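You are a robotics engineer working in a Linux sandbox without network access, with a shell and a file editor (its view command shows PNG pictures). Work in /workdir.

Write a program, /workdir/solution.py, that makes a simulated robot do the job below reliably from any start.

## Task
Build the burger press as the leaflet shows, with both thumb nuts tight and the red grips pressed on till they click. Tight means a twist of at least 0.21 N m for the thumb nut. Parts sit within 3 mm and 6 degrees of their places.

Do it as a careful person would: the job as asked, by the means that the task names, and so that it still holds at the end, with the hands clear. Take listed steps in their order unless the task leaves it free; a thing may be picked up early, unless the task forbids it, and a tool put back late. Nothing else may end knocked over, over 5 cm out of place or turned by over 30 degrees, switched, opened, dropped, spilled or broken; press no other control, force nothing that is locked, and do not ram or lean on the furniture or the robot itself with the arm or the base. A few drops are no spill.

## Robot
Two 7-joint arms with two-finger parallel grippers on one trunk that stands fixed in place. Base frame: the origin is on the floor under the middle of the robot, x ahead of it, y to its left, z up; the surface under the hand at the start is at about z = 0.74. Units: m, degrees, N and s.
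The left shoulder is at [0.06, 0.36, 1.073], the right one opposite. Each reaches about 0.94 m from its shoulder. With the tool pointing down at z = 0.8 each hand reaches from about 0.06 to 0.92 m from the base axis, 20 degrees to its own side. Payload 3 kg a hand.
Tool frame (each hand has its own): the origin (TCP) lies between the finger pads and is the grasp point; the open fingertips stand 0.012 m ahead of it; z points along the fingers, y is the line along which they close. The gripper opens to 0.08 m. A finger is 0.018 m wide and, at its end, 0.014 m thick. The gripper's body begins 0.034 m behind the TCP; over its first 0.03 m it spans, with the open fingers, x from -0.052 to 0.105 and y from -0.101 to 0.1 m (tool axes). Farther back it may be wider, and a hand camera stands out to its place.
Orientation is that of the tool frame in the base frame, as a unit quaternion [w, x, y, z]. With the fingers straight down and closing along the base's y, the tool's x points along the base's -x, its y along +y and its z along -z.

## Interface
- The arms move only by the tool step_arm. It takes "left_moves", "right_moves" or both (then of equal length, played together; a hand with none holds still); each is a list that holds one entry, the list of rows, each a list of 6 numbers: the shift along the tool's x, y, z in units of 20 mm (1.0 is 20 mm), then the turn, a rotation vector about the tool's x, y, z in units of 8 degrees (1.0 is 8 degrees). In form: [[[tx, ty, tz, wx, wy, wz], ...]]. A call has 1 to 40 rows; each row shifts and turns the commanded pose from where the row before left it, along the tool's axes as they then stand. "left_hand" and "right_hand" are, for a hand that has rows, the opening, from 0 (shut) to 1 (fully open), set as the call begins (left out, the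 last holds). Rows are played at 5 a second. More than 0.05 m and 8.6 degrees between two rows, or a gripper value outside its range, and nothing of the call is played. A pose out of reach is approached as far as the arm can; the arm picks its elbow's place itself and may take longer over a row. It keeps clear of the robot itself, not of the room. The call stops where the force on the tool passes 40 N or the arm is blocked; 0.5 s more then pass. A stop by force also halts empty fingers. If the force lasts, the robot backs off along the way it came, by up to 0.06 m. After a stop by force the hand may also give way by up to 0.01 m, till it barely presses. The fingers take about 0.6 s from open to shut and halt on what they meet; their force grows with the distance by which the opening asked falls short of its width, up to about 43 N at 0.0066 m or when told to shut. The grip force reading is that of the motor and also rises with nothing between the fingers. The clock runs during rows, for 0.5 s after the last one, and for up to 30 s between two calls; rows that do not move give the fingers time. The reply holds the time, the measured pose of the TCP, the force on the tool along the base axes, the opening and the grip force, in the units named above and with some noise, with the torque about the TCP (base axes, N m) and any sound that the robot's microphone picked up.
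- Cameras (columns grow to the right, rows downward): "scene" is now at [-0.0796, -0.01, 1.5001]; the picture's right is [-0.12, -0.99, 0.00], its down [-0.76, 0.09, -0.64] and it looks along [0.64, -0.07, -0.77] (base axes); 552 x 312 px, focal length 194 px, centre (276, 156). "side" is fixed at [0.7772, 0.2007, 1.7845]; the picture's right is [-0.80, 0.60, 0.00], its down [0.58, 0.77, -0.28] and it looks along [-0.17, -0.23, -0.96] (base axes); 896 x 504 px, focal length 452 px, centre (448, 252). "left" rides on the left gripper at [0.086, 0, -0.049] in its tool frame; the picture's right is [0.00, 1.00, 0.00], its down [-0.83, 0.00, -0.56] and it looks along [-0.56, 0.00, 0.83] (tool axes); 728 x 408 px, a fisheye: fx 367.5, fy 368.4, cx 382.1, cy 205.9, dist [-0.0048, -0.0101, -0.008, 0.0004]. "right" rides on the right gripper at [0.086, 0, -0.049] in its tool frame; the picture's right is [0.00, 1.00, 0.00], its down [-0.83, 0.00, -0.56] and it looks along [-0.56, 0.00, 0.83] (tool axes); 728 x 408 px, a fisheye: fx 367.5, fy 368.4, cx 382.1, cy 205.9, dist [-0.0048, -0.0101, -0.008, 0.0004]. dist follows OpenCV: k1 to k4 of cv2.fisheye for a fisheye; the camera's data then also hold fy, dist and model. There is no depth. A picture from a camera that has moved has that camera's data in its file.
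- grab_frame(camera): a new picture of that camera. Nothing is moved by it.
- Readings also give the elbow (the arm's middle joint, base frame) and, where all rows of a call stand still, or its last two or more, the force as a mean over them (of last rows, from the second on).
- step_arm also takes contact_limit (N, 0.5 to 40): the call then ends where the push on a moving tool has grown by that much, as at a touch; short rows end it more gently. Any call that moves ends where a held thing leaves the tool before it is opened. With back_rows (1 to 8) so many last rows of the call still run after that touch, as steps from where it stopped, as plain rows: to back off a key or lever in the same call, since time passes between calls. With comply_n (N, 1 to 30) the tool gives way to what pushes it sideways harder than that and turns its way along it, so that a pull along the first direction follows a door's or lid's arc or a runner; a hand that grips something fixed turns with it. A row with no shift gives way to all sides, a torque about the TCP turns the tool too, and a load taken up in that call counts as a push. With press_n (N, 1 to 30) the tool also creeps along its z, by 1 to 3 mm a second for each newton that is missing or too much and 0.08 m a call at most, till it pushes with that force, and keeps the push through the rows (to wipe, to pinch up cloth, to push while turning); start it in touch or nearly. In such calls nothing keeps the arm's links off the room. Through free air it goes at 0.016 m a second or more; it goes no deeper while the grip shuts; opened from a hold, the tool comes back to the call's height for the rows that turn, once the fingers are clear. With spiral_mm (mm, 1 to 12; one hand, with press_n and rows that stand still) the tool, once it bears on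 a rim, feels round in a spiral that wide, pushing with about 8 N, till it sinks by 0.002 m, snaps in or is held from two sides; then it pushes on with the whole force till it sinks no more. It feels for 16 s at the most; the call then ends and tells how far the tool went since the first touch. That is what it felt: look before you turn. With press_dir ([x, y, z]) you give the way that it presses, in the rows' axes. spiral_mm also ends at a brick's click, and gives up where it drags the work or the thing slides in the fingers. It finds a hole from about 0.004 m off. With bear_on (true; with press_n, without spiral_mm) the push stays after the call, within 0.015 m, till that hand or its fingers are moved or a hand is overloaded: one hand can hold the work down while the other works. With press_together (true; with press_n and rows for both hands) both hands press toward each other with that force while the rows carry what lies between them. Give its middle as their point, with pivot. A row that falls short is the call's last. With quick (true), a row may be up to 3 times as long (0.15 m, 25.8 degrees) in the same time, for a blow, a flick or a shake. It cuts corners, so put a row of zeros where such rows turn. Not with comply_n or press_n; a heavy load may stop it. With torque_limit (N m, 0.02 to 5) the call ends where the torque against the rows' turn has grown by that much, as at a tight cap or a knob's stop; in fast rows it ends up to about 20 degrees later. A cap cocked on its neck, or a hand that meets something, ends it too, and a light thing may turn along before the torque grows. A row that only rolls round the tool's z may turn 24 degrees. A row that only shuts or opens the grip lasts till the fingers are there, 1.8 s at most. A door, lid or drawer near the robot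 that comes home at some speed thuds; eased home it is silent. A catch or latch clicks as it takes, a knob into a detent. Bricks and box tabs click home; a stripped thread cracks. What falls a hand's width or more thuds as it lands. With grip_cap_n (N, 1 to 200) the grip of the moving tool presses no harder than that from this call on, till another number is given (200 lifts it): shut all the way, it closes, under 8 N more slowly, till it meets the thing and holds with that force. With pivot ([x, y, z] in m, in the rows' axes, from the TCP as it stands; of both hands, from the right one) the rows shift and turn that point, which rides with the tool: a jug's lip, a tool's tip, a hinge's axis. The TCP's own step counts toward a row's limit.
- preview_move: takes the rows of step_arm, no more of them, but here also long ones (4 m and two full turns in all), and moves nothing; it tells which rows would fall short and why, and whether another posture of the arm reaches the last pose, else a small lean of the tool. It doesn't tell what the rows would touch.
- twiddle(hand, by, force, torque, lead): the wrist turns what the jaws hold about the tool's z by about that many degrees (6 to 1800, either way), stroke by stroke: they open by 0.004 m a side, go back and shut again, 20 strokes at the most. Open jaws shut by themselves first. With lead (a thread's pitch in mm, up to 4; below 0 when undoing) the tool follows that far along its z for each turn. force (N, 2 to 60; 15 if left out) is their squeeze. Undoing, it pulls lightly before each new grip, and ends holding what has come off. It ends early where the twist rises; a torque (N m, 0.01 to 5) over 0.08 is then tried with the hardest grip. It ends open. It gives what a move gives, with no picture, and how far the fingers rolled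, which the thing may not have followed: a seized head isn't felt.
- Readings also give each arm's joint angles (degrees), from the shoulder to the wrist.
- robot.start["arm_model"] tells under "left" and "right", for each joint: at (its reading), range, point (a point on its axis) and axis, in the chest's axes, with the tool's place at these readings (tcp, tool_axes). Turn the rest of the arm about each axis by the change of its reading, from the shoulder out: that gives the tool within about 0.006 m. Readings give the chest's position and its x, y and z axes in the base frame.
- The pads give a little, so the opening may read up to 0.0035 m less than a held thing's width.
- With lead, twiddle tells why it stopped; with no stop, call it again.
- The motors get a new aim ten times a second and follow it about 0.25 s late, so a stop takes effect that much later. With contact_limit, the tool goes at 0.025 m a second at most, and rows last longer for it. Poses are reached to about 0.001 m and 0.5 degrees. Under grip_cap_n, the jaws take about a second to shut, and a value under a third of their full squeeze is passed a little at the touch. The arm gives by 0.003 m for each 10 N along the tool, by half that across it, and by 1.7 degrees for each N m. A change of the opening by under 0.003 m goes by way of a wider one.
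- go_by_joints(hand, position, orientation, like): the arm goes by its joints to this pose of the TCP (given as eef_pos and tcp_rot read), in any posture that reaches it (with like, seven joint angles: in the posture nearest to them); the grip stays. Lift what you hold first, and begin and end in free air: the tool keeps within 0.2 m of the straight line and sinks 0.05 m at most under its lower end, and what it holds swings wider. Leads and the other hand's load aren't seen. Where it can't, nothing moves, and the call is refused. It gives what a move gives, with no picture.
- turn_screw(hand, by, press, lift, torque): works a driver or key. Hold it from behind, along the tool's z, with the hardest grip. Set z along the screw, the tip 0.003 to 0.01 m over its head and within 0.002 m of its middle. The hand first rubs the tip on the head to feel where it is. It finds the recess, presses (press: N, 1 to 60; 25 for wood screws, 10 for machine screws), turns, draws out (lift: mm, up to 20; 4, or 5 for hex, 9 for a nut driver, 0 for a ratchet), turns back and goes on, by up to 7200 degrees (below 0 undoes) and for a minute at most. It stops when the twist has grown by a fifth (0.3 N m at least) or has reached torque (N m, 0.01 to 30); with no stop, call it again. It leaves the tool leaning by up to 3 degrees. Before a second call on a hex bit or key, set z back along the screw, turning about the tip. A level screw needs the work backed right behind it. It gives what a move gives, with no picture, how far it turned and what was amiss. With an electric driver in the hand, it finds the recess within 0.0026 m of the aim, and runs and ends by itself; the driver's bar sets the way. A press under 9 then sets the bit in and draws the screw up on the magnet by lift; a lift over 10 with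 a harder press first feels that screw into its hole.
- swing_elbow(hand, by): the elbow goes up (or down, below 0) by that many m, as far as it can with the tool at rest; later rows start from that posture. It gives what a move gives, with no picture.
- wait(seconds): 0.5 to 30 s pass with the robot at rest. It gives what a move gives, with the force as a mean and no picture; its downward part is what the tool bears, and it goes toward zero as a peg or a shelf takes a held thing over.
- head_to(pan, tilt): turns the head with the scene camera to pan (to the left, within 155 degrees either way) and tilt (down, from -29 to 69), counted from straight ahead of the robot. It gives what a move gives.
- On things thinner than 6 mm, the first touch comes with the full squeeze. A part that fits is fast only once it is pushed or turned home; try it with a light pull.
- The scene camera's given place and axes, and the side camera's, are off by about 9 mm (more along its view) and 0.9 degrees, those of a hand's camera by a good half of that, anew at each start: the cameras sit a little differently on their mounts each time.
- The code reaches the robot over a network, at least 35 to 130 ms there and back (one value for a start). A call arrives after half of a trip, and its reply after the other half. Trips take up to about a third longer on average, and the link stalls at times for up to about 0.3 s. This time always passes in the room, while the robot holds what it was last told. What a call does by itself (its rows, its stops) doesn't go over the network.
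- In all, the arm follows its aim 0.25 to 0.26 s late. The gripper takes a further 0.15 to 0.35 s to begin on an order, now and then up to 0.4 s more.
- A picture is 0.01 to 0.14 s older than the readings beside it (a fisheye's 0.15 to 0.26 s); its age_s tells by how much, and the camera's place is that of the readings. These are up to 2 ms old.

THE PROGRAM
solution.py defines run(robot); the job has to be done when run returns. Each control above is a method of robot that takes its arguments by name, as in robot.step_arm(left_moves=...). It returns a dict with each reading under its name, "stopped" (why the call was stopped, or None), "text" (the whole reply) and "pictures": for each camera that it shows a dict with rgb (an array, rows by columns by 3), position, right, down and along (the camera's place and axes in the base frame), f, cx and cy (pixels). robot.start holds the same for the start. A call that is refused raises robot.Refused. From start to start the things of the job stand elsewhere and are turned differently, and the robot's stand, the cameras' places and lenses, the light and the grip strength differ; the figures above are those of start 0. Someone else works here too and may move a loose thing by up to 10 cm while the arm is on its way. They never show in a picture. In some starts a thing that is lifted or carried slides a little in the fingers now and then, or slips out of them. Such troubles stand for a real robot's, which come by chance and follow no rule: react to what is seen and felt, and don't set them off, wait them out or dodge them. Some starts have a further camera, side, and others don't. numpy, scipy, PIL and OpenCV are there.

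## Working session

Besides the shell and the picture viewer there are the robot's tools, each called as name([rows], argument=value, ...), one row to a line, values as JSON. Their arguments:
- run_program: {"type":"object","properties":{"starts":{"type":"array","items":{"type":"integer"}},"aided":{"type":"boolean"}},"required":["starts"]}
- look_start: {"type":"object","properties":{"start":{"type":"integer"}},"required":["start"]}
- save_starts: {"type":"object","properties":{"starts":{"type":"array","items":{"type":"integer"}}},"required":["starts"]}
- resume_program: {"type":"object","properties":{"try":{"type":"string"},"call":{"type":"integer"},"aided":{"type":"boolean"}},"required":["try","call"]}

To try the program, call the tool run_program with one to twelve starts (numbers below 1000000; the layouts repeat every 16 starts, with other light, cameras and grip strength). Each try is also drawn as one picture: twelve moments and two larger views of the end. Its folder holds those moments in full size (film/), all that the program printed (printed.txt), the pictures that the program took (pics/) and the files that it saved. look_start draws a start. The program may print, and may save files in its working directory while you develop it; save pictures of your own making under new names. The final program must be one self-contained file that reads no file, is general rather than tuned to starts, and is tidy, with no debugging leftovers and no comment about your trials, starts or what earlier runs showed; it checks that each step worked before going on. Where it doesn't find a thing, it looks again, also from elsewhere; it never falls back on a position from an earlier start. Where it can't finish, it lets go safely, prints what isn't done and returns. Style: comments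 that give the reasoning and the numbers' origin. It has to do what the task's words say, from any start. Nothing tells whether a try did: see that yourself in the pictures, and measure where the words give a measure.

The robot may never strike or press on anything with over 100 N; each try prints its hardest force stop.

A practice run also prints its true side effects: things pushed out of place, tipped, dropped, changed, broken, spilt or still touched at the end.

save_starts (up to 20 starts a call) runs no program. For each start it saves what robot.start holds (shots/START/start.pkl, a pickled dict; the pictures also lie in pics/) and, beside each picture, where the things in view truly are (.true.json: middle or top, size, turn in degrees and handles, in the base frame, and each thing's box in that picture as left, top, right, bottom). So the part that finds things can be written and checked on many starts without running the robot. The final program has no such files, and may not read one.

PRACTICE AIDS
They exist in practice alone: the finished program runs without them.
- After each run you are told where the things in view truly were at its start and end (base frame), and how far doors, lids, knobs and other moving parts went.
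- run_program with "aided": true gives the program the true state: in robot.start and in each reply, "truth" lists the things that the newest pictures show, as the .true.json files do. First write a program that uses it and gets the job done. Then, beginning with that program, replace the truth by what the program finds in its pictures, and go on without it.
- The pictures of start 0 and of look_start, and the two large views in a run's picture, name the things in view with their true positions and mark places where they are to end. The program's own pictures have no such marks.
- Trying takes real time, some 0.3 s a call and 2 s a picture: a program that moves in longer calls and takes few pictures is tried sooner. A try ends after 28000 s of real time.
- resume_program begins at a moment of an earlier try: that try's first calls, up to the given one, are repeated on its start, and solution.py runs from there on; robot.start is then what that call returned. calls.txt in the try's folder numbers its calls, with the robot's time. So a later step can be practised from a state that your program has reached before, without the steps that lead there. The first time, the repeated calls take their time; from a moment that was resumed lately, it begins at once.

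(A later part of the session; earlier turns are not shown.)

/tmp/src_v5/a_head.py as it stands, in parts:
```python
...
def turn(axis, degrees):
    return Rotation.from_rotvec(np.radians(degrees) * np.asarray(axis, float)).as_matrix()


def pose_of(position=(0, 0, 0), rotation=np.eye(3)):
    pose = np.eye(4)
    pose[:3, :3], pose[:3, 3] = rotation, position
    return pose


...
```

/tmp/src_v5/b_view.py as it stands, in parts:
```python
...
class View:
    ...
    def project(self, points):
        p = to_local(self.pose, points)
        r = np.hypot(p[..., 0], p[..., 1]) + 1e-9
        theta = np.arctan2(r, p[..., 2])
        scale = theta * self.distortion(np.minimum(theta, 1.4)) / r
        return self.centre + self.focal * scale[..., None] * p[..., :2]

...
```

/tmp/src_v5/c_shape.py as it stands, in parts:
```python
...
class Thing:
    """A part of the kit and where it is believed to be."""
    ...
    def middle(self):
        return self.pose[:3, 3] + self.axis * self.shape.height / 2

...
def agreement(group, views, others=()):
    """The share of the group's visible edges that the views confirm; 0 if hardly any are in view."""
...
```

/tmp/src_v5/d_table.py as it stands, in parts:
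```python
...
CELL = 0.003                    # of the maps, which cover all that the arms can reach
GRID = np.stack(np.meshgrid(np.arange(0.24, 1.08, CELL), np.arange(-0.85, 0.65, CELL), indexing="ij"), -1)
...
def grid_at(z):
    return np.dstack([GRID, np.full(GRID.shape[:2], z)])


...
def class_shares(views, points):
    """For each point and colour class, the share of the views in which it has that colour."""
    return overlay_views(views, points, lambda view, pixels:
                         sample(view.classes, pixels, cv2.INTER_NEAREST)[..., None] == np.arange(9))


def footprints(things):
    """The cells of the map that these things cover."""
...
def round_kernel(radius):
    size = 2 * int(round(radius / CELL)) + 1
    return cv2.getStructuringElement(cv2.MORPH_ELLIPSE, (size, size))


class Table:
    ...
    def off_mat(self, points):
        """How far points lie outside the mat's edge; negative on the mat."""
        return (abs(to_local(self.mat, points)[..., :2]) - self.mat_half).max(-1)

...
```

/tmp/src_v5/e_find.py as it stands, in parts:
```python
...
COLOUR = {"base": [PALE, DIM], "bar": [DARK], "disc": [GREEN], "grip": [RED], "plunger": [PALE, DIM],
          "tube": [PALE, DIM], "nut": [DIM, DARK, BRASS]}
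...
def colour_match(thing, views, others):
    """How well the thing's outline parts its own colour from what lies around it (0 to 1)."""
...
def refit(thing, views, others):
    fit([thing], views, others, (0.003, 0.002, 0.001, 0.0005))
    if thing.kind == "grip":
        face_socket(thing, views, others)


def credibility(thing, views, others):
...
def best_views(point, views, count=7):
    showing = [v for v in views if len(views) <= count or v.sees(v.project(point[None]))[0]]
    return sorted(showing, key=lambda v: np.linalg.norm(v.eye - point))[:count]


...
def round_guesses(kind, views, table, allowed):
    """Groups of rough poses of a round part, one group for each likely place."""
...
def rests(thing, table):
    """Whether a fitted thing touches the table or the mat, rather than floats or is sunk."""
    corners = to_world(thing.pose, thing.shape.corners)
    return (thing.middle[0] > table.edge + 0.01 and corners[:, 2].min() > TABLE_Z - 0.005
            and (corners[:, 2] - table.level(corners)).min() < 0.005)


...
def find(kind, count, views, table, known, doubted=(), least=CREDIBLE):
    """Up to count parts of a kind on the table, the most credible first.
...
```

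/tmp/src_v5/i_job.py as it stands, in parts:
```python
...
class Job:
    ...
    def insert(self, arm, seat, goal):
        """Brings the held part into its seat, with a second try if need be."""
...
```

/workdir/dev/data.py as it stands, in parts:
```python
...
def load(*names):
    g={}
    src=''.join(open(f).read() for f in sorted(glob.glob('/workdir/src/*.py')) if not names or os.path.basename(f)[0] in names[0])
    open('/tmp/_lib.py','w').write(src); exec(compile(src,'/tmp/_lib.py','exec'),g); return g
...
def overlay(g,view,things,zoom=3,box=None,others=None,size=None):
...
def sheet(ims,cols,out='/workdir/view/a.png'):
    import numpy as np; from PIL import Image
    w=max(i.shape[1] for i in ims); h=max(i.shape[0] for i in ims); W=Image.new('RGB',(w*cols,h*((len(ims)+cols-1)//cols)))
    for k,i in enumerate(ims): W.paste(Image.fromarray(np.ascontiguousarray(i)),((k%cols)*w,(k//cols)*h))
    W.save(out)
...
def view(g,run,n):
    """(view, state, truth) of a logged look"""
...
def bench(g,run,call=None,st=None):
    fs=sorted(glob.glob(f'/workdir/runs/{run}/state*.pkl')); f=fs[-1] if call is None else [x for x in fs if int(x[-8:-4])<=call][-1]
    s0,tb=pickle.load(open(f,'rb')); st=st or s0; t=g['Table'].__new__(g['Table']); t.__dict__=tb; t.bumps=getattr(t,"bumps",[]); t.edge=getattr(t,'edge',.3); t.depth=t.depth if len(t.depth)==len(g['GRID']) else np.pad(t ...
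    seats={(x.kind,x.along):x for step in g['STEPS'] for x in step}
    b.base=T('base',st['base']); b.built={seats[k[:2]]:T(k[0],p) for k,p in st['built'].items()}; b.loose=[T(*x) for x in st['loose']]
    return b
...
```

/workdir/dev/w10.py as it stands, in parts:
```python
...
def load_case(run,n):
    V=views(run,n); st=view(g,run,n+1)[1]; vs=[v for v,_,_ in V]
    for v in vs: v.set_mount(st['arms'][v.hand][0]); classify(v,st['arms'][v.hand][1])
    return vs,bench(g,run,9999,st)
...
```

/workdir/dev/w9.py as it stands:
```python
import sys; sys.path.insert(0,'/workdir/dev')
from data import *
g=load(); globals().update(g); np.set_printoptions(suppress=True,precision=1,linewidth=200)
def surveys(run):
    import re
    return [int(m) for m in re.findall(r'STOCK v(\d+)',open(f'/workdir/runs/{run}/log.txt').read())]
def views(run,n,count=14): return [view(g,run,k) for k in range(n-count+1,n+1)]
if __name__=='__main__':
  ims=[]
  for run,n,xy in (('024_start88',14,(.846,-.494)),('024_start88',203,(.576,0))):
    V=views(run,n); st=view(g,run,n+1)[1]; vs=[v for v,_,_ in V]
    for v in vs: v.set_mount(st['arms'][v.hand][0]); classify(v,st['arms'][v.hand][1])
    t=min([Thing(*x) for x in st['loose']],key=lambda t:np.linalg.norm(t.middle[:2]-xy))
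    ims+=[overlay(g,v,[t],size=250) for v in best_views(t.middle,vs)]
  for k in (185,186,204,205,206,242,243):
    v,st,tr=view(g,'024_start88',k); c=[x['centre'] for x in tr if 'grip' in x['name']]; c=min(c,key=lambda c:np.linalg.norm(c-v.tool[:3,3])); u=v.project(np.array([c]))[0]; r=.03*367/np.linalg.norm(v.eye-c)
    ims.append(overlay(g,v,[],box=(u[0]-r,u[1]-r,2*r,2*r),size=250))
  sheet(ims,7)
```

```bash
cd /workdir && export OMP_NUM_THREADS=1 OPENBLAS_NUM_THREADS=1; cat src/e_find.py | sed -n 1,247p
```

```text
# ---------------------------------------------------------------- finding the parts

KIT = {"base": 1, "bar": 1, "disc": 3, "grip": 3, "plunger": 3, "tube": 2, "nut": 2, "ring": 3}
# The rings mirror whatever is around them, so they have no colour and are told by their edges.
COLOUR = {"base": [PALE, DIM], "bar": [DARK], "disc": [GREEN], "grip": [RED], "plunger": [PALE, DIM],
          "tube": [PALE, DIM], "nut": [DIM, DARK, BRASS]}
# The tilts at which a part can come to rest, apart from upright or astride the mat's edge.
FALLEN = {"bar": (), "disc": (90,), "grip": (73, 139, 180), "plunger": (104,), "tube": (90,),
          "nut": (40, 90, 180), "ring": (90,)}
ENDS_ALIKE = ("ring", "tube", "bar")
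SOCKET = 0.35                   # a grip's socket is darker than its rim by 0.5 to 1; a mere shadow by up to 0.25
CREDIBLE = 0.49                 # a true fit scores 0.52 to 0.8, a false one 0.47 at the most
FAINT = 0.38                    # enough to be worth a closer look, when nothing better turns up


def colour_match(thing, views, others):
    """How well the thing's outline parts its own colour from what lies around it (0 to 1)."""
    scores = [np.zeros(4)]
    for view in views:
        contour = visible_contour([thing], view, others)
        contour = contour[np.abs(contour[:, 6:]).sum(1) > 0]
        if len(contour) > 5:
            across = unit(np.cross(contour[:, 3:6], contour[:, :3] - view.eye))
            out = across * np.sign((across * contour[:, 6:]).sum(1))[:, None]
            pixels = view.project(np.stack([contour[:, :3] - 0.0028 * out, contour[:, :3] + 0.004 * out]))
            inner, outer = np.isin(sample(view.classes, pixels, cv2.INTER_NEAREST), COLOUR[thing.kind])
            scores.append(inner & ~outer)
    return float(np.concatenate(scores).mean())


def socket_darkness(feet, axes, views):
    """For grips with these feet and axes: how much darker the socket looks than its rim (log ratio)."""
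    first = unit(np.cross(axes, (0.6, 0.8, 0.01)))
    ring = np.stack([first * c + np.cross(axes, first) * s for c, s, _ in map(heading, range(0, 360, 40))], 1)
    total, count = 0, 0.5       # a lone view counts for less
    for view in views:
        pixels = view.project(feet[:, None] + np.hstack([0.003 * ring, 0.0095 * ring]))
        shows = (dot(axes, unit(feet - view.eye))[:, 0] > 0.3) & view.sees(pixels).all(1)
        socket, rim = np.median(np.log(sample(view.rgb, pixels)[..., 0] + 10.0).reshape(-1, 2, 9), 2).T
        red = (sample(view.classes, pixels[:, 9:], cv2.INTER_NEAREST) == RED).mean(1)
        total, count = total + shows * (rim - socket) * red, count + shows
    return total / count


def face_socket(grip, views, others):
    """A grip's outline is much the same either way up, so it is turned to where its socket shows."""
    axes = np.array([turn(heading(angle), tilt) @ Z for tilt in range(90, 181, 10) for angle in range(0, 360, 10)])
    # The fit has got either its middle right, or that of its head, 20.5 mm from its foot.
    for height in (0.016, 0.0205):
        feet = grip.pose[:3, 3] + height * (grip.axis - axes)
        darkness = socket_darkness(feet, axes, views)
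        if darkness.max() > 0.7 * SOCKET:
            trial = Thing("grip", pose_of(feet[darkness.argmax()], swing(Z, axes[darkness.argmax()])))
            fit([trial], views, others)
            if credibility(trial, views, others) > credibility(grip, views, others):
                grip.pose = trial.pose


def refit(thing, views, others):
    fit([thing], views, others, (0.003, 0.002, 0.001, 0.0005))
    if thing.kind == "grip":
        face_socket(thing, views, others)


def credibility(thing, views, others):
    edges = agreement([thing], views, others)
    if thing.kind == "grip" and thing.axis[2] < -0.4:
        edges *= min(socket_darkness(thing.pose[None, :3, 3], thing.axis[None], views)[0].clip(0) / SOCKET, 1.6)
    if thing.kind not in COLOUR or any(other.kind == "base" and over(other, thing.middle) for other in others):
        return edges        # against the press, its colour wouldn't stand out
    return np.sqrt(edges * colour_match(thing, views, others))


def over(base, points):
    """Whether points lie over the base's plate."""
    return (abs(to_local(base.pose, points)[..., :2]) < base.shape.block[:2]).all(-1)


def best_views(point, views, count=7):
    showing = [v for v in views if len(views) <= count or v.sees(v.project(point[None]))[0]]
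    return sorted(showing, key=lambda v: np.linalg.norm(v.eye - point))[:count]


def stencil(inside, around):
    """A filter that answers where the inside is filled and the ground around it is not."""
    return (inside / inside.sum() - around / around.sum()).astype(np.float32)


def peaks(response, count):
    top = (response == ndimage.maximum_filter(response, 9)) & (response > 0.05)
    return [tuple(cell) for cell in np.argwhere(top)[np.argsort(-response[top])[:count]]]


def brightness(view, pixels):
    return tones(sample(view.rgb, pixels))[..., 2:]


def rim_light(view, pixels):
    """How much a pixel stands out as a thin line, as a ring's rim does."""
    grey = np.log(cv2.cvtColor(view.rgb, cv2.COLOR_RGB2GRAY).astype(np.float32) + 20)
    ridge = np.abs(grey - cv2.GaussianBlur(grey, (0, 0), 2))
    return sample(cv2.GaussianBlur(np.minimum(ridge / 0.1, 1), (0, 0), 1.5), pixels)[..., None]


# What gives a round part away from above: the height, what to measure there (None for the part's
# colour), and the inner and outer radius of the spot.  Standing parts first, then fallen ones.
SIGNS = {"disc": [(0.757, None, 0, 0.024), (0.77, None, 0, 0.008)],
         "grip": [(0.767, None, 0, 0.016)],
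         "nut": [(0.762, None, 0, 0.013), (0.76, None, 0, 0.007)],
         "plunger": [(0.758, None, 0, 0.024), (0.77, None, 0, 0.009)],
         "tube": [(0.82, brightness, 0.004, 0.01), (0.81, brightness, 0.004, 0.01), (0.755, None, 0, 0.009)],
         "ring": [(0.79, rim_light, 0.025, 0.031), (0.78, rim_light, 0.025, 0.031), (0.77, rim_light, 0, 0.025)]}


def long_places(kind, views, z, allowed):
    """The likely places of the base or the bar at a height, each with the turn that it has there."""
    shares = class_shares(views, grid_at(z))
    filled = shares[..., DARK] if kind == "bar" else 1 - shares[..., [WOOD, MAT]].sum(-1)
    offsets = np.dstack(np.mgrid[-56:57, -56:57]) * CELL
    angles, responses = np.arange(0, 180, 4), []
    for angle in angles:
        outside = (abs(offsets @ turn(Z, angle)[:2, :2]) - SHAPES[kind].block[:2]).max(-1)
        responses.append(cv2.filter2D(filled, -1, stencil(outside < 0, (outside > 0.003) & (outside < 0.018))))
    return [(np.r_[GRID[cell], z], turn(Z, angles[np.argmax([response[cell] for response in responses])]))
            for cell in peaks(np.max(responses, 0) * allowed, 3)]


def long_guesses(kind, views, table, allowed):
    """Groups of rough poses of the base or the bar, one group for each likely place."""
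    return [[table.rest(kind, *place)] for place in long_places(kind, views, 0.762, allowed)]


def round_guesses(kind, views, table, allowed):
    """Groups of rough poses of a round part, one group for each likely place."""
    radius, ranked, tried = np.hypot(*np.mgrid[-16:17, -16:17]) * CELL, [], []
    for z, measure, inner, outer in SIGNS[kind]:
        if measure is None:
            filled = class_shares(views, grid_at(z))[..., COLOUR[kind]].sum(-1)
        else:
            filled = overlay_views(views, grid_at(z), measure)[..., 0]
        spot = (radius >= inner) & (radius < outer)
        response = cv2.filter2D(filled, -1, stencil(spot, abs(radius - outer - 0.01) < 0.005))
        if inner:
            hollow = cv2.filter2D(filled, -1, stencil(spot, (radius < 0.8 * inner) & (radius > inner - 0.012)))
            response = np.minimum(response, hollow)
        else:
            response = cv2.GaussianBlur(response, (0, 0), 1.5)
        ranked += enumerate(peaks(response * allowed, 12))
    for _, cell in sorted(ranked):
        point = np.r_[GRID[cell], 0]
        if all(np.linalg.norm(point - p) > 0.008 for p in tried):
            tried.append(point)
            yield resting_poses(kind, point, table)


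def resting_poses(kind, point, table):
    """All the ways in which such a part might stand or lie at this point."""
    rotations = [np.eye(3)]
    if -0.005 < table.off_mat(point) < 0.03:
        local = to_local(table.mat, point)
        side = np.argmax(abs(local[:2]) - table.mat_half)
        rotations.append(turn(np.cross(Z, table.mat[:3, side] * np.sign(local[side])), 16))
    for tilt in FALLEN[kind]:
        arc = 1 if tilt == 180 else 180 if kind in ENDS_ALIKE else 360
        rotations += [turn(heading(angle), tilt) for angle in np.arange(0, arc, arc // 8 + 1)]
    # What shows of a plunger is its foot, 0.04 m from its middle; of a tube, any piece of its length.
    shifts = {"plunger": (0.04,), "tube": (-0.018, 0, 0.018)}.get(kind, (0,))
    return [table.rest(kind, point + shift * rotation[:, 2], rotation) for rotation in rotations
            for shift in (shifts if rotation[2, 2] < 1 else shifts[:1])]


def overlap(a, b):
    """Whether two things would be in the same place."""
    if b.shape.block is not None:
        a, b = b, a
    if a.shape.block is not None:
        return bool((abs(to_local(a.pose, b.middle) - Z * 0.01) < a.shape.block + [0, 0, 0.004]).all())
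    return np.linalg.norm((a.middle - b.middle)[:2]) < 0.65 * (a.shape.radius + b.shape.radius)


def rests(thing, table):
    """Whether a fitted thing touches the table or the mat, rather than floats or is sunk."""
    corners = to_world(thing.pose, thing.shape.corners)
    return (thing.middle[0] > table.edge + 0.01 and corners[:, 2].min() > TABLE_Z - 0.005
            and (corners[:, 2] - table.level(corners)).min() < 0.005)


def settle(group, views, others, table):
    """Sets a rigid group exactly upright on the table or the mat, unless the views speak against that."""
    thing = group[0]
    if thing.kind in ENDS_ALIKE and thing.axis[2] < 0:
        thing.pose = thing.pose @ pose_of(Z * thing.shape.height, turn(X, 180))
    foot, tilt, corners = thing.pose[:3, 3], angle_between(thing.axis, Z), thing.shape.corners
    low = to_world(thing.pose, corners[corners[:, 2] < 0.009])
    astride = table.off_mat(low).min() < 0.002 and table.off_mat(low).max() > -0.002
    # Astride the mat's edge, a part leans by 10 mm over the width of its foot at the least.
    if tilt < ({"base": 0.6, "bar": 0.6, "grip": 20, "tube": 20}.get(thing.kind, 6) if astride else 20):
        level = min((TABLE_Z, MAT_Z), key=lambda z: abs(z - foot[2])) if astride else table.level(foot)
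        upright = copies(group, pose_of([*thing.middle[:2], level], swing(thing.axis, Z) @ thing.pose[:3, :3]))
        fit(upright, views, others, (0.002, 0.001, 0.0005), SLIDING)
        if agreement(upright, views, others) > 0.85 * agreement(group, views, others):
            for member, better in zip(group, upright):
                member.pose = better.pose


def still_there(thing, views, known, table):
    """Whether the views show a thing about where it was; it is fitted to them."""
    close, others = best_views(thing.middle, views), neighbours(thing, known)
    refit(thing, close, others)
    settle([thing], close, others, table)
    return credibility(thing, close, others) > CREDIBLE


def find(kind, count, views, table, known, doubted=(), least=CREDIBLE):
    """Up to count parts of a kind on the table, the most credible first.

    They aren't among the known things, nor at the doubted places.
    """
    # Within reach, and not inside what is too bulky to be a part.
    allowed = (np.linalg.norm(GRID, axis=-1) < 1.08) & (GRID[..., 0] > table.edge + 0.02) & (GRID[..., 0] < 0.97)
    allowed &= ~footprints(known)
    allowed &= ~ndimage.binary_dilation(table.depth > 0.042, round_kernel(0.027))
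    scored = []
    for group in (round_guesses if kind in SIGNS else long_guesses)(kind, views, table, allowed):
        close, others = best_views(group[0].middle, views), neighbours(group[0], known)
        for thing in group:
            fit([thing], close[:4], (), (0.005, 0.003), SLIDING)
        group.sort(key=lambda thing: -credibility(thing, close[:4], ()))
        for thing in group[:3]:
            refit(thing, close, others)
            if rests(thing, table) and not any(overlap(thing, other) for other in [*known, *doubted]):
                settle([thing], close, others, table)
                scored.append((credibility(thing, close, others), thing))
        if len(most_credible(scored, CREDIBLE + 0.1)) >= count:
            break
    return most_credible(scored, least if kind in SIGNS else 0.35)[:count]


def most_credible(scored, least):
    """The things that score at least this much, with only the best one at each place."""
    found = []
    for score, thing in sorted(scored, key=lambda entry: -entry[0]):
        if score > least and not any(overlap(thing, other) for other in found):
            found.append(thing)
    return found
```

```bash
cd /workdir && export OMP_NUM_THREADS=1 OPENBLAS_NUM_THREADS=1; cat > dev/w22.py <<'E'
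import sys; sys.path.insert(0,'/workdir/dev')
from data import *
g=load(); globals().update(g)
ims=[]
for n in (155,156,203,204):
    v,st,_=view(g,'030_start120',n); t=Thing(*[x for x in view(g,'030_start120',n+15)[1]['loose'] or view(g,'030_start120',n)[1]['loose'] if x[0]=='grip'][0]) if False else Thing(*[x for x in st['loose'] if x[0]=='grip'][0])
    u=v.project(t.middle[None])[0]; ims.append(overlay(g,v,[t],box=(u[0]-100,u[1]-100,200,200),size=380))
    print(n,credibility(t,[v],()),agreement([t],[v]))
sheet(ims,4)
E
python3 dev/w22.py
```

```text
155 0.6432956789077235 0.32164619438005493
156 0.0 0.40566328808685104
203 0.6384355693074805 0.2911428401121191
204 0.0 0.32056078769088925
```

View /workdir/view/a.png

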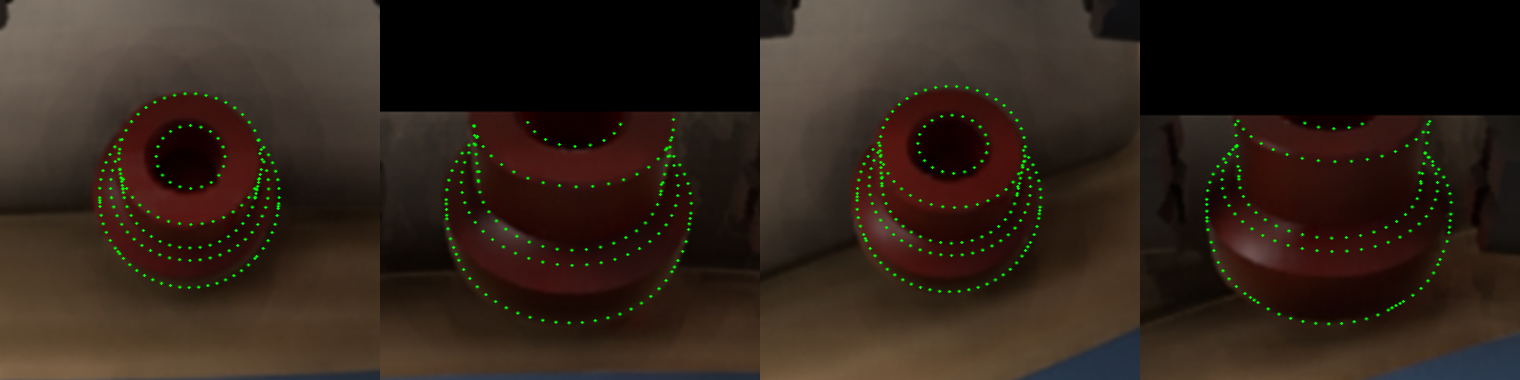

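```bash
cd /workdir && export OMP_NUM_THREADS=1 OPENBLAS_NUM_THREADS=1; cat > dev/w23.py <<'E'
import sys; sys.path.insert(0,'/workdir/dev')
from data import *
g=load(); globals().update(g)
V=[view(g,'030_start123',n)[0] for n in range(107,121)]
p=np.array([.871,.074,.749]); ims=[]
for v in best_views(p,V,6):
    u=v.project(p[None])[0]; ims.append(overlay(g,v,[],box=(u[0]-90,u[1]-90,180,180),size=300))
p=np.array([.85,.62,.8])
for v in best_views(p,V,4):
    u=v.project(p[None])[0]; ims.append(overlay(g,v,[],box=(u[0]-150,u[1]-150,300,300),size=300))
sheet(ims,5)
E
python3 dev/w23.py; cat src/d_table.py
```

```text
# ---------------------------------------------------------------- colours, mat and clutter

TABLE_Z, MAT_Z = 0.74, 0.75     # the table as the task gives it; the mat on it is 10 mm thick
OTHER, WOOD, MAT, GREEN, RED, PALE, DIM, DARK, BRASS = range(9)
CELL = 0.003                    # of the maps, which cover all that the arms can reach
GRID = np.stack(np.meshgrid(np.arange(0.24, 1.08, CELL), np.arange(-0.85, 0.65, CELL), indexing="ij"), -1)


def tones(rgb):
    """Redness, blueness and brightness as logarithms, so that a colour cast only shifts them."""
    c = np.log(rgb.astype(np.float32) + 6)
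    return np.stack([c[..., 0] - c[..., 1], c[..., 2] - c[..., 1], c.mean(-1)], -1)


def wood_tone(views):
    """The table's tone in one camera's views: the reference for all other colours."""
    seen = []
    for view in views:
        pixels = view.project(grid_at(TABLE_Z)[30:220:5, 80:420:5])
        seen.append(tones(sample(view.rgb, pixels)[view.sees(pixels)]))
    seen = np.vstack(seen)
    return np.median(seen[(seen[:, 0] > 0.03) & (seen[:, 0] < 0.35) & (seen[:, 1] < -0.15)], axis=0)


def classify(view, wood):
    """Gives each pixel a colour class; the bounds lie midway between the materials' tones."""
    red, blue, light = np.moveaxis(tones(view.rgb) - wood, -1, 0)
    grey = (abs(red + 0.55 * blue) < 0.1) & (blue > 0.09) & (blue < 0.39)
    tests = {WOOD: (abs(red - 0.015) < 0.065) & (abs(blue + 0.04) < 0.07) & (light > -1.05),
             MAT: (abs(red + 0.4) < 0.11) & (abs(blue - 0.52) < 0.11),
             GREEN: (red < -0.14) & (blue < -0.1),
             RED: (red > 0.22) & (blue > -0.02) | (red > 0.6) & (blue > -0.12),
             PALE: grey & (light > -0.3),
             DIM: grey & (light > -0.75),
             BRASS: (red > 0) & (blue < -0.11),
             DARK: grey | (light < -1.05)}
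    view.classes = np.select(list(tests.values()), list(tests), OTHER).astype(np.uint8)


def grid_at(z):
    return np.dstack([GRID, np.full(GRID.shape[:2], z)])


def overlay_views(views, points, measure):
    """The mean of measure(view, pixels) over the views that show each point; near views count most."""
    total, weights = 0, 1e-3
    for view in views:
        pixels = view.project(points)
        weight = (view.sees(pixels) * (0.3 / np.linalg.norm(points - view.eye, axis=-1)) ** 3)[..., None]
        total, weights = total + weight * measure(view, pixels), weights + weight
    return (total / (weights + 0.02)).astype(np.float32)


def class_shares(views, points):
    """For each point and colour class, the share of the views in which it has that colour."""
    return overlay_views(views, points, lambda view, pixels:
                         sample(view.classes, pixels, cv2.INTER_NEAREST)[..., None] == np.arange(9))


def footprints(things):
    """The cells of the map that these things cover."""
    covered = np.zeros(GRID.shape[:2], np.uint8)
    for thing in things:
        cells = np.round((to_world(thing.pose, thing.shape.corners)[:, :2] - GRID[0, 0]) / CELL)
        cv2.fillConvexPoly(covered, cv2.convexHull(cells[:, ::-1].astype(np.int32)), 1)
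    return covered > 0


def round_kernel(radius):
    size = 2 * int(round(radius / CELL)) + 1
    return cv2.getStructuringElement(cv2.MORPH_ELLIPSE, (size, size))


class Table:
    """The mat's outline, and the bins, leaflet and walls that the hands have to keep off."""

    def __init__(self, views, spots):
        self.spots = spots
        blue = (class_shares(views, grid_at(MAT_Z))[..., MAT] > 0.5).astype(np.uint8)
        labels, _ = ndimage.label(cv2.morphologyEx(blue, cv2.MORPH_OPEN, round_kernel(0.006)))
        sizes = np.bincount(labels.ravel())[1:]
        points = GRID[np.isin(labels, 1 + np.flatnonzero(sizes > 0.15 * sizes.max()))]
        middle, size, angle = cv2.minAreaRect(points.astype(np.float32))
        self.mat, self.mat_half = pose_of([*middle, 0], turn(Z, angle)), np.array(size) / 2
        self.clutter, self.depth = np.zeros((0, 3)), np.zeros(GRID.shape[:2])
        self.bumps = []         # tool poses that turned out to be blocked
        # The table begins where most of the strip in front of the robot has its colour.
        wood = class_shares(views, grid_at(TABLE_Z))[:, abs(GRID[0, :, 1]) < 0.25, WOOD]
        self.edge = GRID[np.argmax(np.median(wood, axis=1) > 0.5), 0, 0]

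    def off_mat(self, points):
        """How far points lie outside the mat's edge; negative on the mat."""
        return (abs(to_local(self.mat, points)[..., :2]) - self.mat_half).max(-1)

    def level(self, points, margin=0):
        return np.where(self.off_mat(points) < margin, MAT_Z, TABLE_Z)

    def rest(self, kind, middle, rotation):
        """A thing turned this way, with its middle over that point, let down until it touches."""
        shape = SHAPES[kind]
        pose = pose_of(middle - rotation[:, 2] * shape.height / 2, rotation)
        corners = to_world(pose, shape.corners)
        return Thing(kind, moved(pose, Z * (self.level(corners) - corners[:, 2]).max()))

    def map_clutter(self, views, things):
        """Clutter stands wherever no view shows the bare table and no part of the kit is."""
        ground = grid_at(TABLE_Z + 0.005)
        bare = sum((sample(view.classes, pixels, cv2.INTER_NEAREST) == WOOD) & view.sees(pixels)
                   for view in views for pixels in [view.project(ground)]) > 0
        covered = (~bare & (self.off_mat(ground) > CELL)).astype(np.uint8)
        covered[footprints(things)] = 0
        # Anything narrower than 42 mm is a part or a shadow; a bin's rim stands out by up to 6 mm.
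        covered = cv2.dilate(cv2.erode(covered, round_kernel(0.021)), round_kernel(0.027))
        self.depth = ndimage.distance_transform_edt(covered) * CELL
        stands = (self.depth > 0) & (GRID[..., 0] > 0.42)       # nearer than that, the table just ends
        leaflet, under = self.leaflet(views, ground)
        # The rest is taken for bins: their rims are 0.065 m high, and cloths are heaped in them.
        top = np.dstack([GRID, TABLE_Z + np.clip(0.05 + self.depth, 0.065, 0.13)])
        border = top[stands & ~under & (self.depth < 1.2 * CELL)][::2]
        inside = top[::4, ::4][(stands & ~under & (self.depth < 0.2))[::4, ::4]]
        self.clutter = np.vstack([leaflet, inside] + [border - Z * drop for drop in np.arange(0, 0.06, 0.012)])

    def leaflet(self, views, ground):
        """Points on the leaflet, which leans back on its stand, and the cells that it covers."""
        spots = self.spots[(self.off_mat(self.spots) > 0.01) & (abs(self.spots[:, 2] - 0.88) < 0.13)]
        corners = spots[np.random.default_rng(0).integers(len(spots), size=(3, 1500))]
        normals = unit(np.cross(corners[1] - corners[0], corners[2] - corners[0]))
        on_plane = (abs(normals @ spots.T - dot(normals, corners[0])) < 0.003) & (abs(abs(normals[:, 2:]) - 0.5) < 0.25)
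        spots = spots[on_plane[on_plane.sum(1).argmax()]]
        if len(spots) < 25:
            return np.zeros((0, 3)), np.zeros(GRID.shape[:2], bool)
        middle = np.median(spots, 0)
        normal = np.linalg.svd(spots - spots.mean(0), full_matrices=False)[2][2]
        along = unit(np.cross(Z, normal * np.sign(normal[2])))
        back, up = np.cross(Z, along), np.cross(normal * np.sign(normal[2]), along)
        foot = spots.mean(0) + up * (TABLE_Z - spots[:, 2].mean()) / up[2]
        # It ends where the table's colour shows along its lower edge.
        steps = np.arange(-0.45, 0.45, CELL)
        runs = ndimage.label(class_shares(views, foot + 0.008 * up + np.outer(steps, along))[:, WOOD] < 0.3)[0]
        steps = steps[runs == runs[abs(steps - (middle - foot) @ along).argmin()]]
        first, last = steps[0], steps[-1]
        sheet = [foot + a * along + b * up for a in np.linspace(first, last, 60) for b in np.arange(0, 0.33, 0.006)]
        beside = abs((ground - foot) @ along - (first + last) / 2) - (last - first) / 2
        return np.array(sheet), (beside < 0.009) & ((ground - foot) @ back > -0.01)
```

View /workdir/view/a.png

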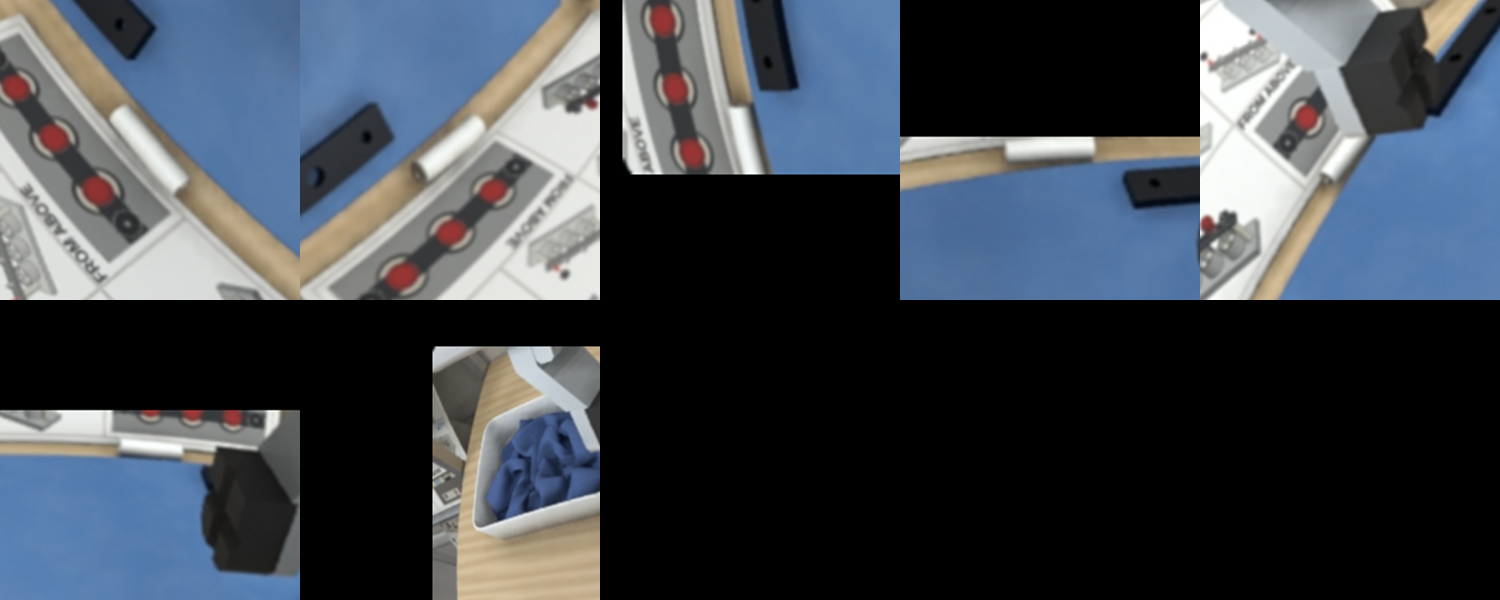

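```bash
cd /workdir && ls runs/030_start123/ | grep -v pkl; ls runs/030_start123/film runs/030_start123/pics | head -24; python3 - <<'E'
from PIL import Image
import glob
fs=sorted(glob.glob('/workdir/runs/030_start123/film/*'))
ims=[Image.open(f) for f in fs[-2:]]; print([i.size for i in ims])
W=Image.new('RGB',(1500,560))
for k,i in enumerate(ims): i.thumbnail((750,560)); W.paste(i,(750*k,0))
W.save('/workdir/view/a.png')
E
```

```text
calls.txt
film
film.png
log.txt
pics
printed.txt
solution.py
runs/030_start123/film:
00_0s.png
01_82s.png
02_134s.png
03_221s.png
04_344s.png
05_527s.png
06_792s.png
07_1139s.png
08_1434s.png
09_1842s.png
10_2212s.png
11_2678s.png

runs/030_start123/pics:
000_left.json
000_left.png
000_right.json
000_right.png
000_scene.json
000_scene.png
000_side.json
000_side.png
002_left.json
[(640, 400), (640, 400)]
```

View /workdir/view/a.png

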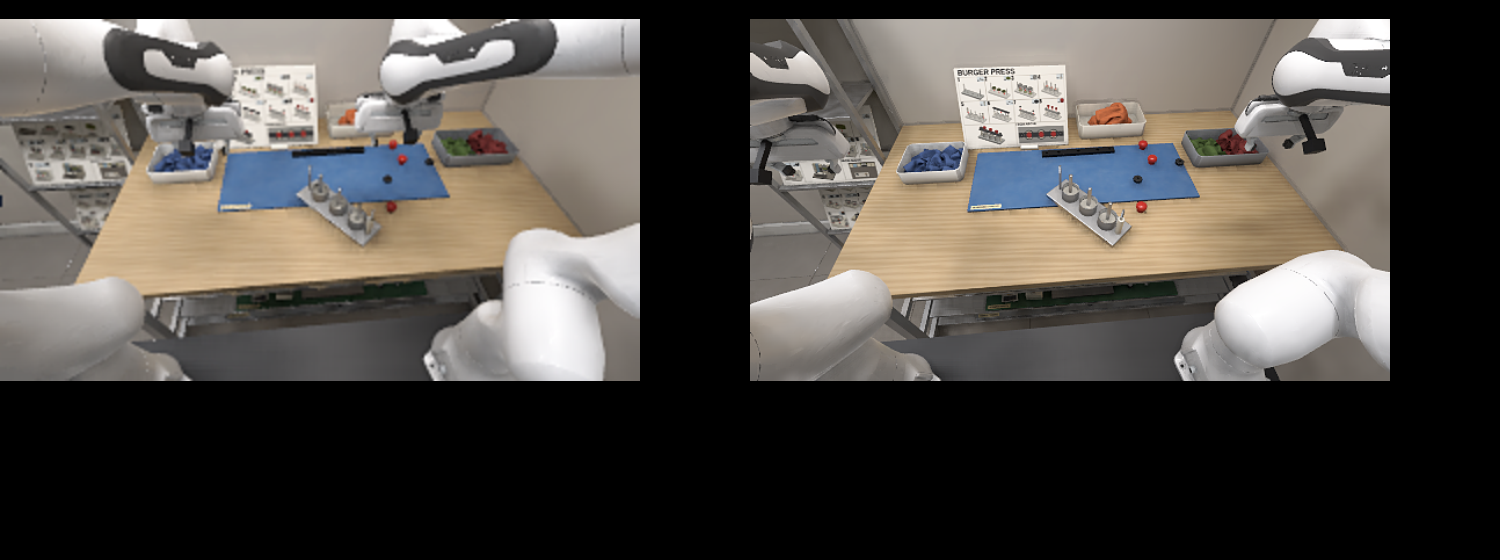

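```bash
cd /workdir && export OMP_NUM_THREADS=1 OPENBLAS_NUM_THREADS=1; cat > dev/w24.py <<'E'
import sys; sys.path.insert(0,'/workdir/dev')
from w10 import *
vs,b=load_case('030_start123',120); first=bench(g,'030_start123',22).table
p=np.array([.871,.074,.749]); cell=tuple(np.round((p[:2]-GRID[0,0])/CELL).astype(int))
print('depth now',b.table.depth[cell],'first',first.depth[cell],'off mat',first.off_mat(p))
t=Thing('tube',pose_of(p-Y*.035,turn(X,-90))); close=best_views(p,vs); refit(t,close,())
print(t.middle,t.axis,agreement([t],close),colour_match(t,close,()),credibility(t,close,()),rests(t,first))
for tb in (b.table,first):
    allowed=(np.linalg.norm(GRID, axis=-1) < 1.08) & (GRID[..., 0] > tb.edge + 0.02) & (GRID[..., 0] < 0.97)&~footprints(b.things)&~ndimage.binary_dilation(tb.depth > 0.042, round_kernel(0.027))
    print(allowed[cell],[(i,gr[0].middle[:2].round(3).tolist()) for i,gr in enumerate(round_guesses('tube',vs,tb,allowed)) if np.linalg.norm(gr[0].middle[:2]-p[:2])<.05])
    print([(x.middle.round(3),) for x in find('tube',1,vs,tb,b.things)])
c=first.clutter; m=(abs(c[:,1]-.074)<.006)&(c[:,2]<.80); print(c[m].round(3)[:14].tolist())
E
time python3 dev/w24.py
```

```text
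depth now 0.0 first 0.0 off mat 0.022000022888183535
[0.9 0.1 0.7] [ 0.1  1.  -0.1] 0.46999800723497814 0.3448275862068966 0.40257704648537657 False
True [(34, [0.861, 0.05])]
[]
True [(34, [0.861, 0.05])]
[]
[[0.882, 0.076, 0.74], [0.885, 0.076, 0.745], [0.888, 0.076, 0.75], [0.891, 0.076, 0.756], [0.894, 0.076, 0.761], [0.897, 0.076, 0.766], [0.9, 0.076, 0.771], [0.903, 0.076, 0.777], [0.905, 0.076, 0.782], [0.908, 0.076, 0.787], [0.911, 0.076, 0.792], [0.914, 0.076, 0.797]]
real	0m20.891s
user	0m20.805s
sys	0m0.188s
```

```bash
cd /workdir && export OMP_NUM_THREADS=1 OPENBLAS_NUM_THREADS=1; cat > dev/w24.py <<'E'
import sys; sys.path.insert(0,'/workdir/dev')
from w10 import *
np.set_printoptions(precision=4)
vs,b=load_case('030_start123',120); ims=[]
p=np.array([.871,.074,.75]); close=best_views(p,vs)
t=Thing('tube',pose_of(p-Y*.035,turn(X,-90)))
print(t.middle,t.axis,agreement([t],close),colour_match(t,close,()),credibility(t,close,()),rests(t,b.table))
ims+=[overlay(g,v,[t],size=210) for v in close]
refit(t,close,())
print(t.middle,t.axis,agreement([t],close),colour_match(t,close,()),credibility(t,close,()),rests(t,b.table))
ims+=[overlay(g,v,[t],size=210) for v in close]
v0,_=load_case('030_start123',14)
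a=class_shares(vs,grid_at(.755)); a0=class_shares(v0,grid_at(.755)); k=COLOUR['tube']
sl=np.s_[150:260,230:380]
for m in (a[...,k].sum(-1),a0[...,k].sum(-1),(a-a0)[...,k].sum(-1).clip(0)): ims.append(cv2.resize(np.dstack([m[sl]*255]*3).astype(np.uint8),(210,210)))
sheet(ims,7)
E
time python3 dev/w24.py; sed -n '/^def fit/,/^def neighbours/p' src/c_shape.py | head -90
```

```text
[0.871 0.074 0.75 ] [0. 1. 0.] 0.4201161282222226 0.39800995024875624 0.4089136819579738 True
[0.8741 0.0729 0.7462] [ 0.0664  0.9957 -0.0641] 0.4690855623584735 0.35294117647058826 0.40689016975612363 False
def fit(group, views, others=(), reaches=(0.004, 0.002, 0.001, 0.0005), slack=FREE, axes=np.eye(3)):
    """Moves a rigid group of things until their edges lie on those in the views."""
    firmness = 1 / np.r_[slack[:3], np.radians(slack[3:])]
    root = linalg.block_diag(axes, axes) * firmness
    prior = root @ root.T
    total = np.zeros(6)
    for reach in reaches:
        contours = [(v, c) for v in views for c in [visible_contour(group, v, others)] if len(c) > 5]
        for _ in range(3):
            pivot = group[0].middle
            matrix, vector = prior, -prior @ total
            for view, contour in contours:
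                rows, offsets = edge_equations(view, contour, reach, pivot)
                matrix, vector = matrix + rows.T @ rows, vector + rows.T @ offsets
            change = np.linalg.solve(matrix, vector)
            total += change
            step = motion(change, pivot)
            for thing in group:
                thing.pose = step @ thing.pose
            for _, contour in contours:
                contour[:, :3] = to_world(step, contour[:, :3])
            if np.linalg.norm(change[:3]) + 0.03 * np.linalg.norm(change[3:]) < 0.1 * reach:
                break


def agreement(group, views, others=()):
    """The share of the group's visible edges that the views confirm; 0 if hardly any are in view."""
    scores = [np.zeros(8)]
    for view in views:
        contour = visible_contour(group, view, others)
        if len(contour) > 5:
            _, offset, strength, scale = find_edges(view, contour[:, :3], contour[:, 3:6], 0.0005)
            scores.append(strength * np.exp(-0.5 * (offset / np.maximum(0.0006, 1 / scale)) ** 2))
    return float(np.concatenate(scores).mean())


def refine_mounts(things, views, mounts):
    """Improves the mounts and the things' poses together, on the things' edges in all views."""
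    count = 12 + 6 * len(things)
    for reach in (0.0015, 0.001, 0.0007, 0.0005, 0.0005, 0.0005):
        # Damping holds back what no picture shows, such as a round part's spin.
        matrix, vector = np.diag(np.tile([1e4] * 3 + [30.0] * 3, count // 6)), np.zeros(count)
        for view, (n, thing) in itertools.product(views, enumerate(things)):
            contour = visible_contour([thing], view, neighbours(thing, things))
            if len(contour) > 5:
                rows, offsets = edge_equations(view, contour, reach, thing.middle)
                about_eye = rows[:, 3:] + np.cross(thing.middle - view.eye, rows[:, :3])
                rows = np.hstack([-rows[:, :3] @ view.pose[:3, :3], -about_eye @ view.pose[:3, :3], rows])
                index = np.r_[np.arange(6) + 6 * HANDS.index(view.hand), np.arange(6) + 12 + 6 * n]
                matrix[np.ix_(index, index)] += rows.T @ rows
                vector[index] += rows.T @ offsets
        changes = np.linalg.solve(matrix, vector).reshape(-1, 6)
        for hand, change in zip(HANDS, changes):
            mounts[hand] = mounts[hand] + change
        for view in views:
            view.set_mount(mounts[view.hand])
        for thing, change in zip(things, changes[2:]):
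            thing.pose = motion(change, thing.middle) @ thing.pose


def neighbours(thing, things):
real	0m1.848s
user	0m1.744s
sys	0m0.115s
```

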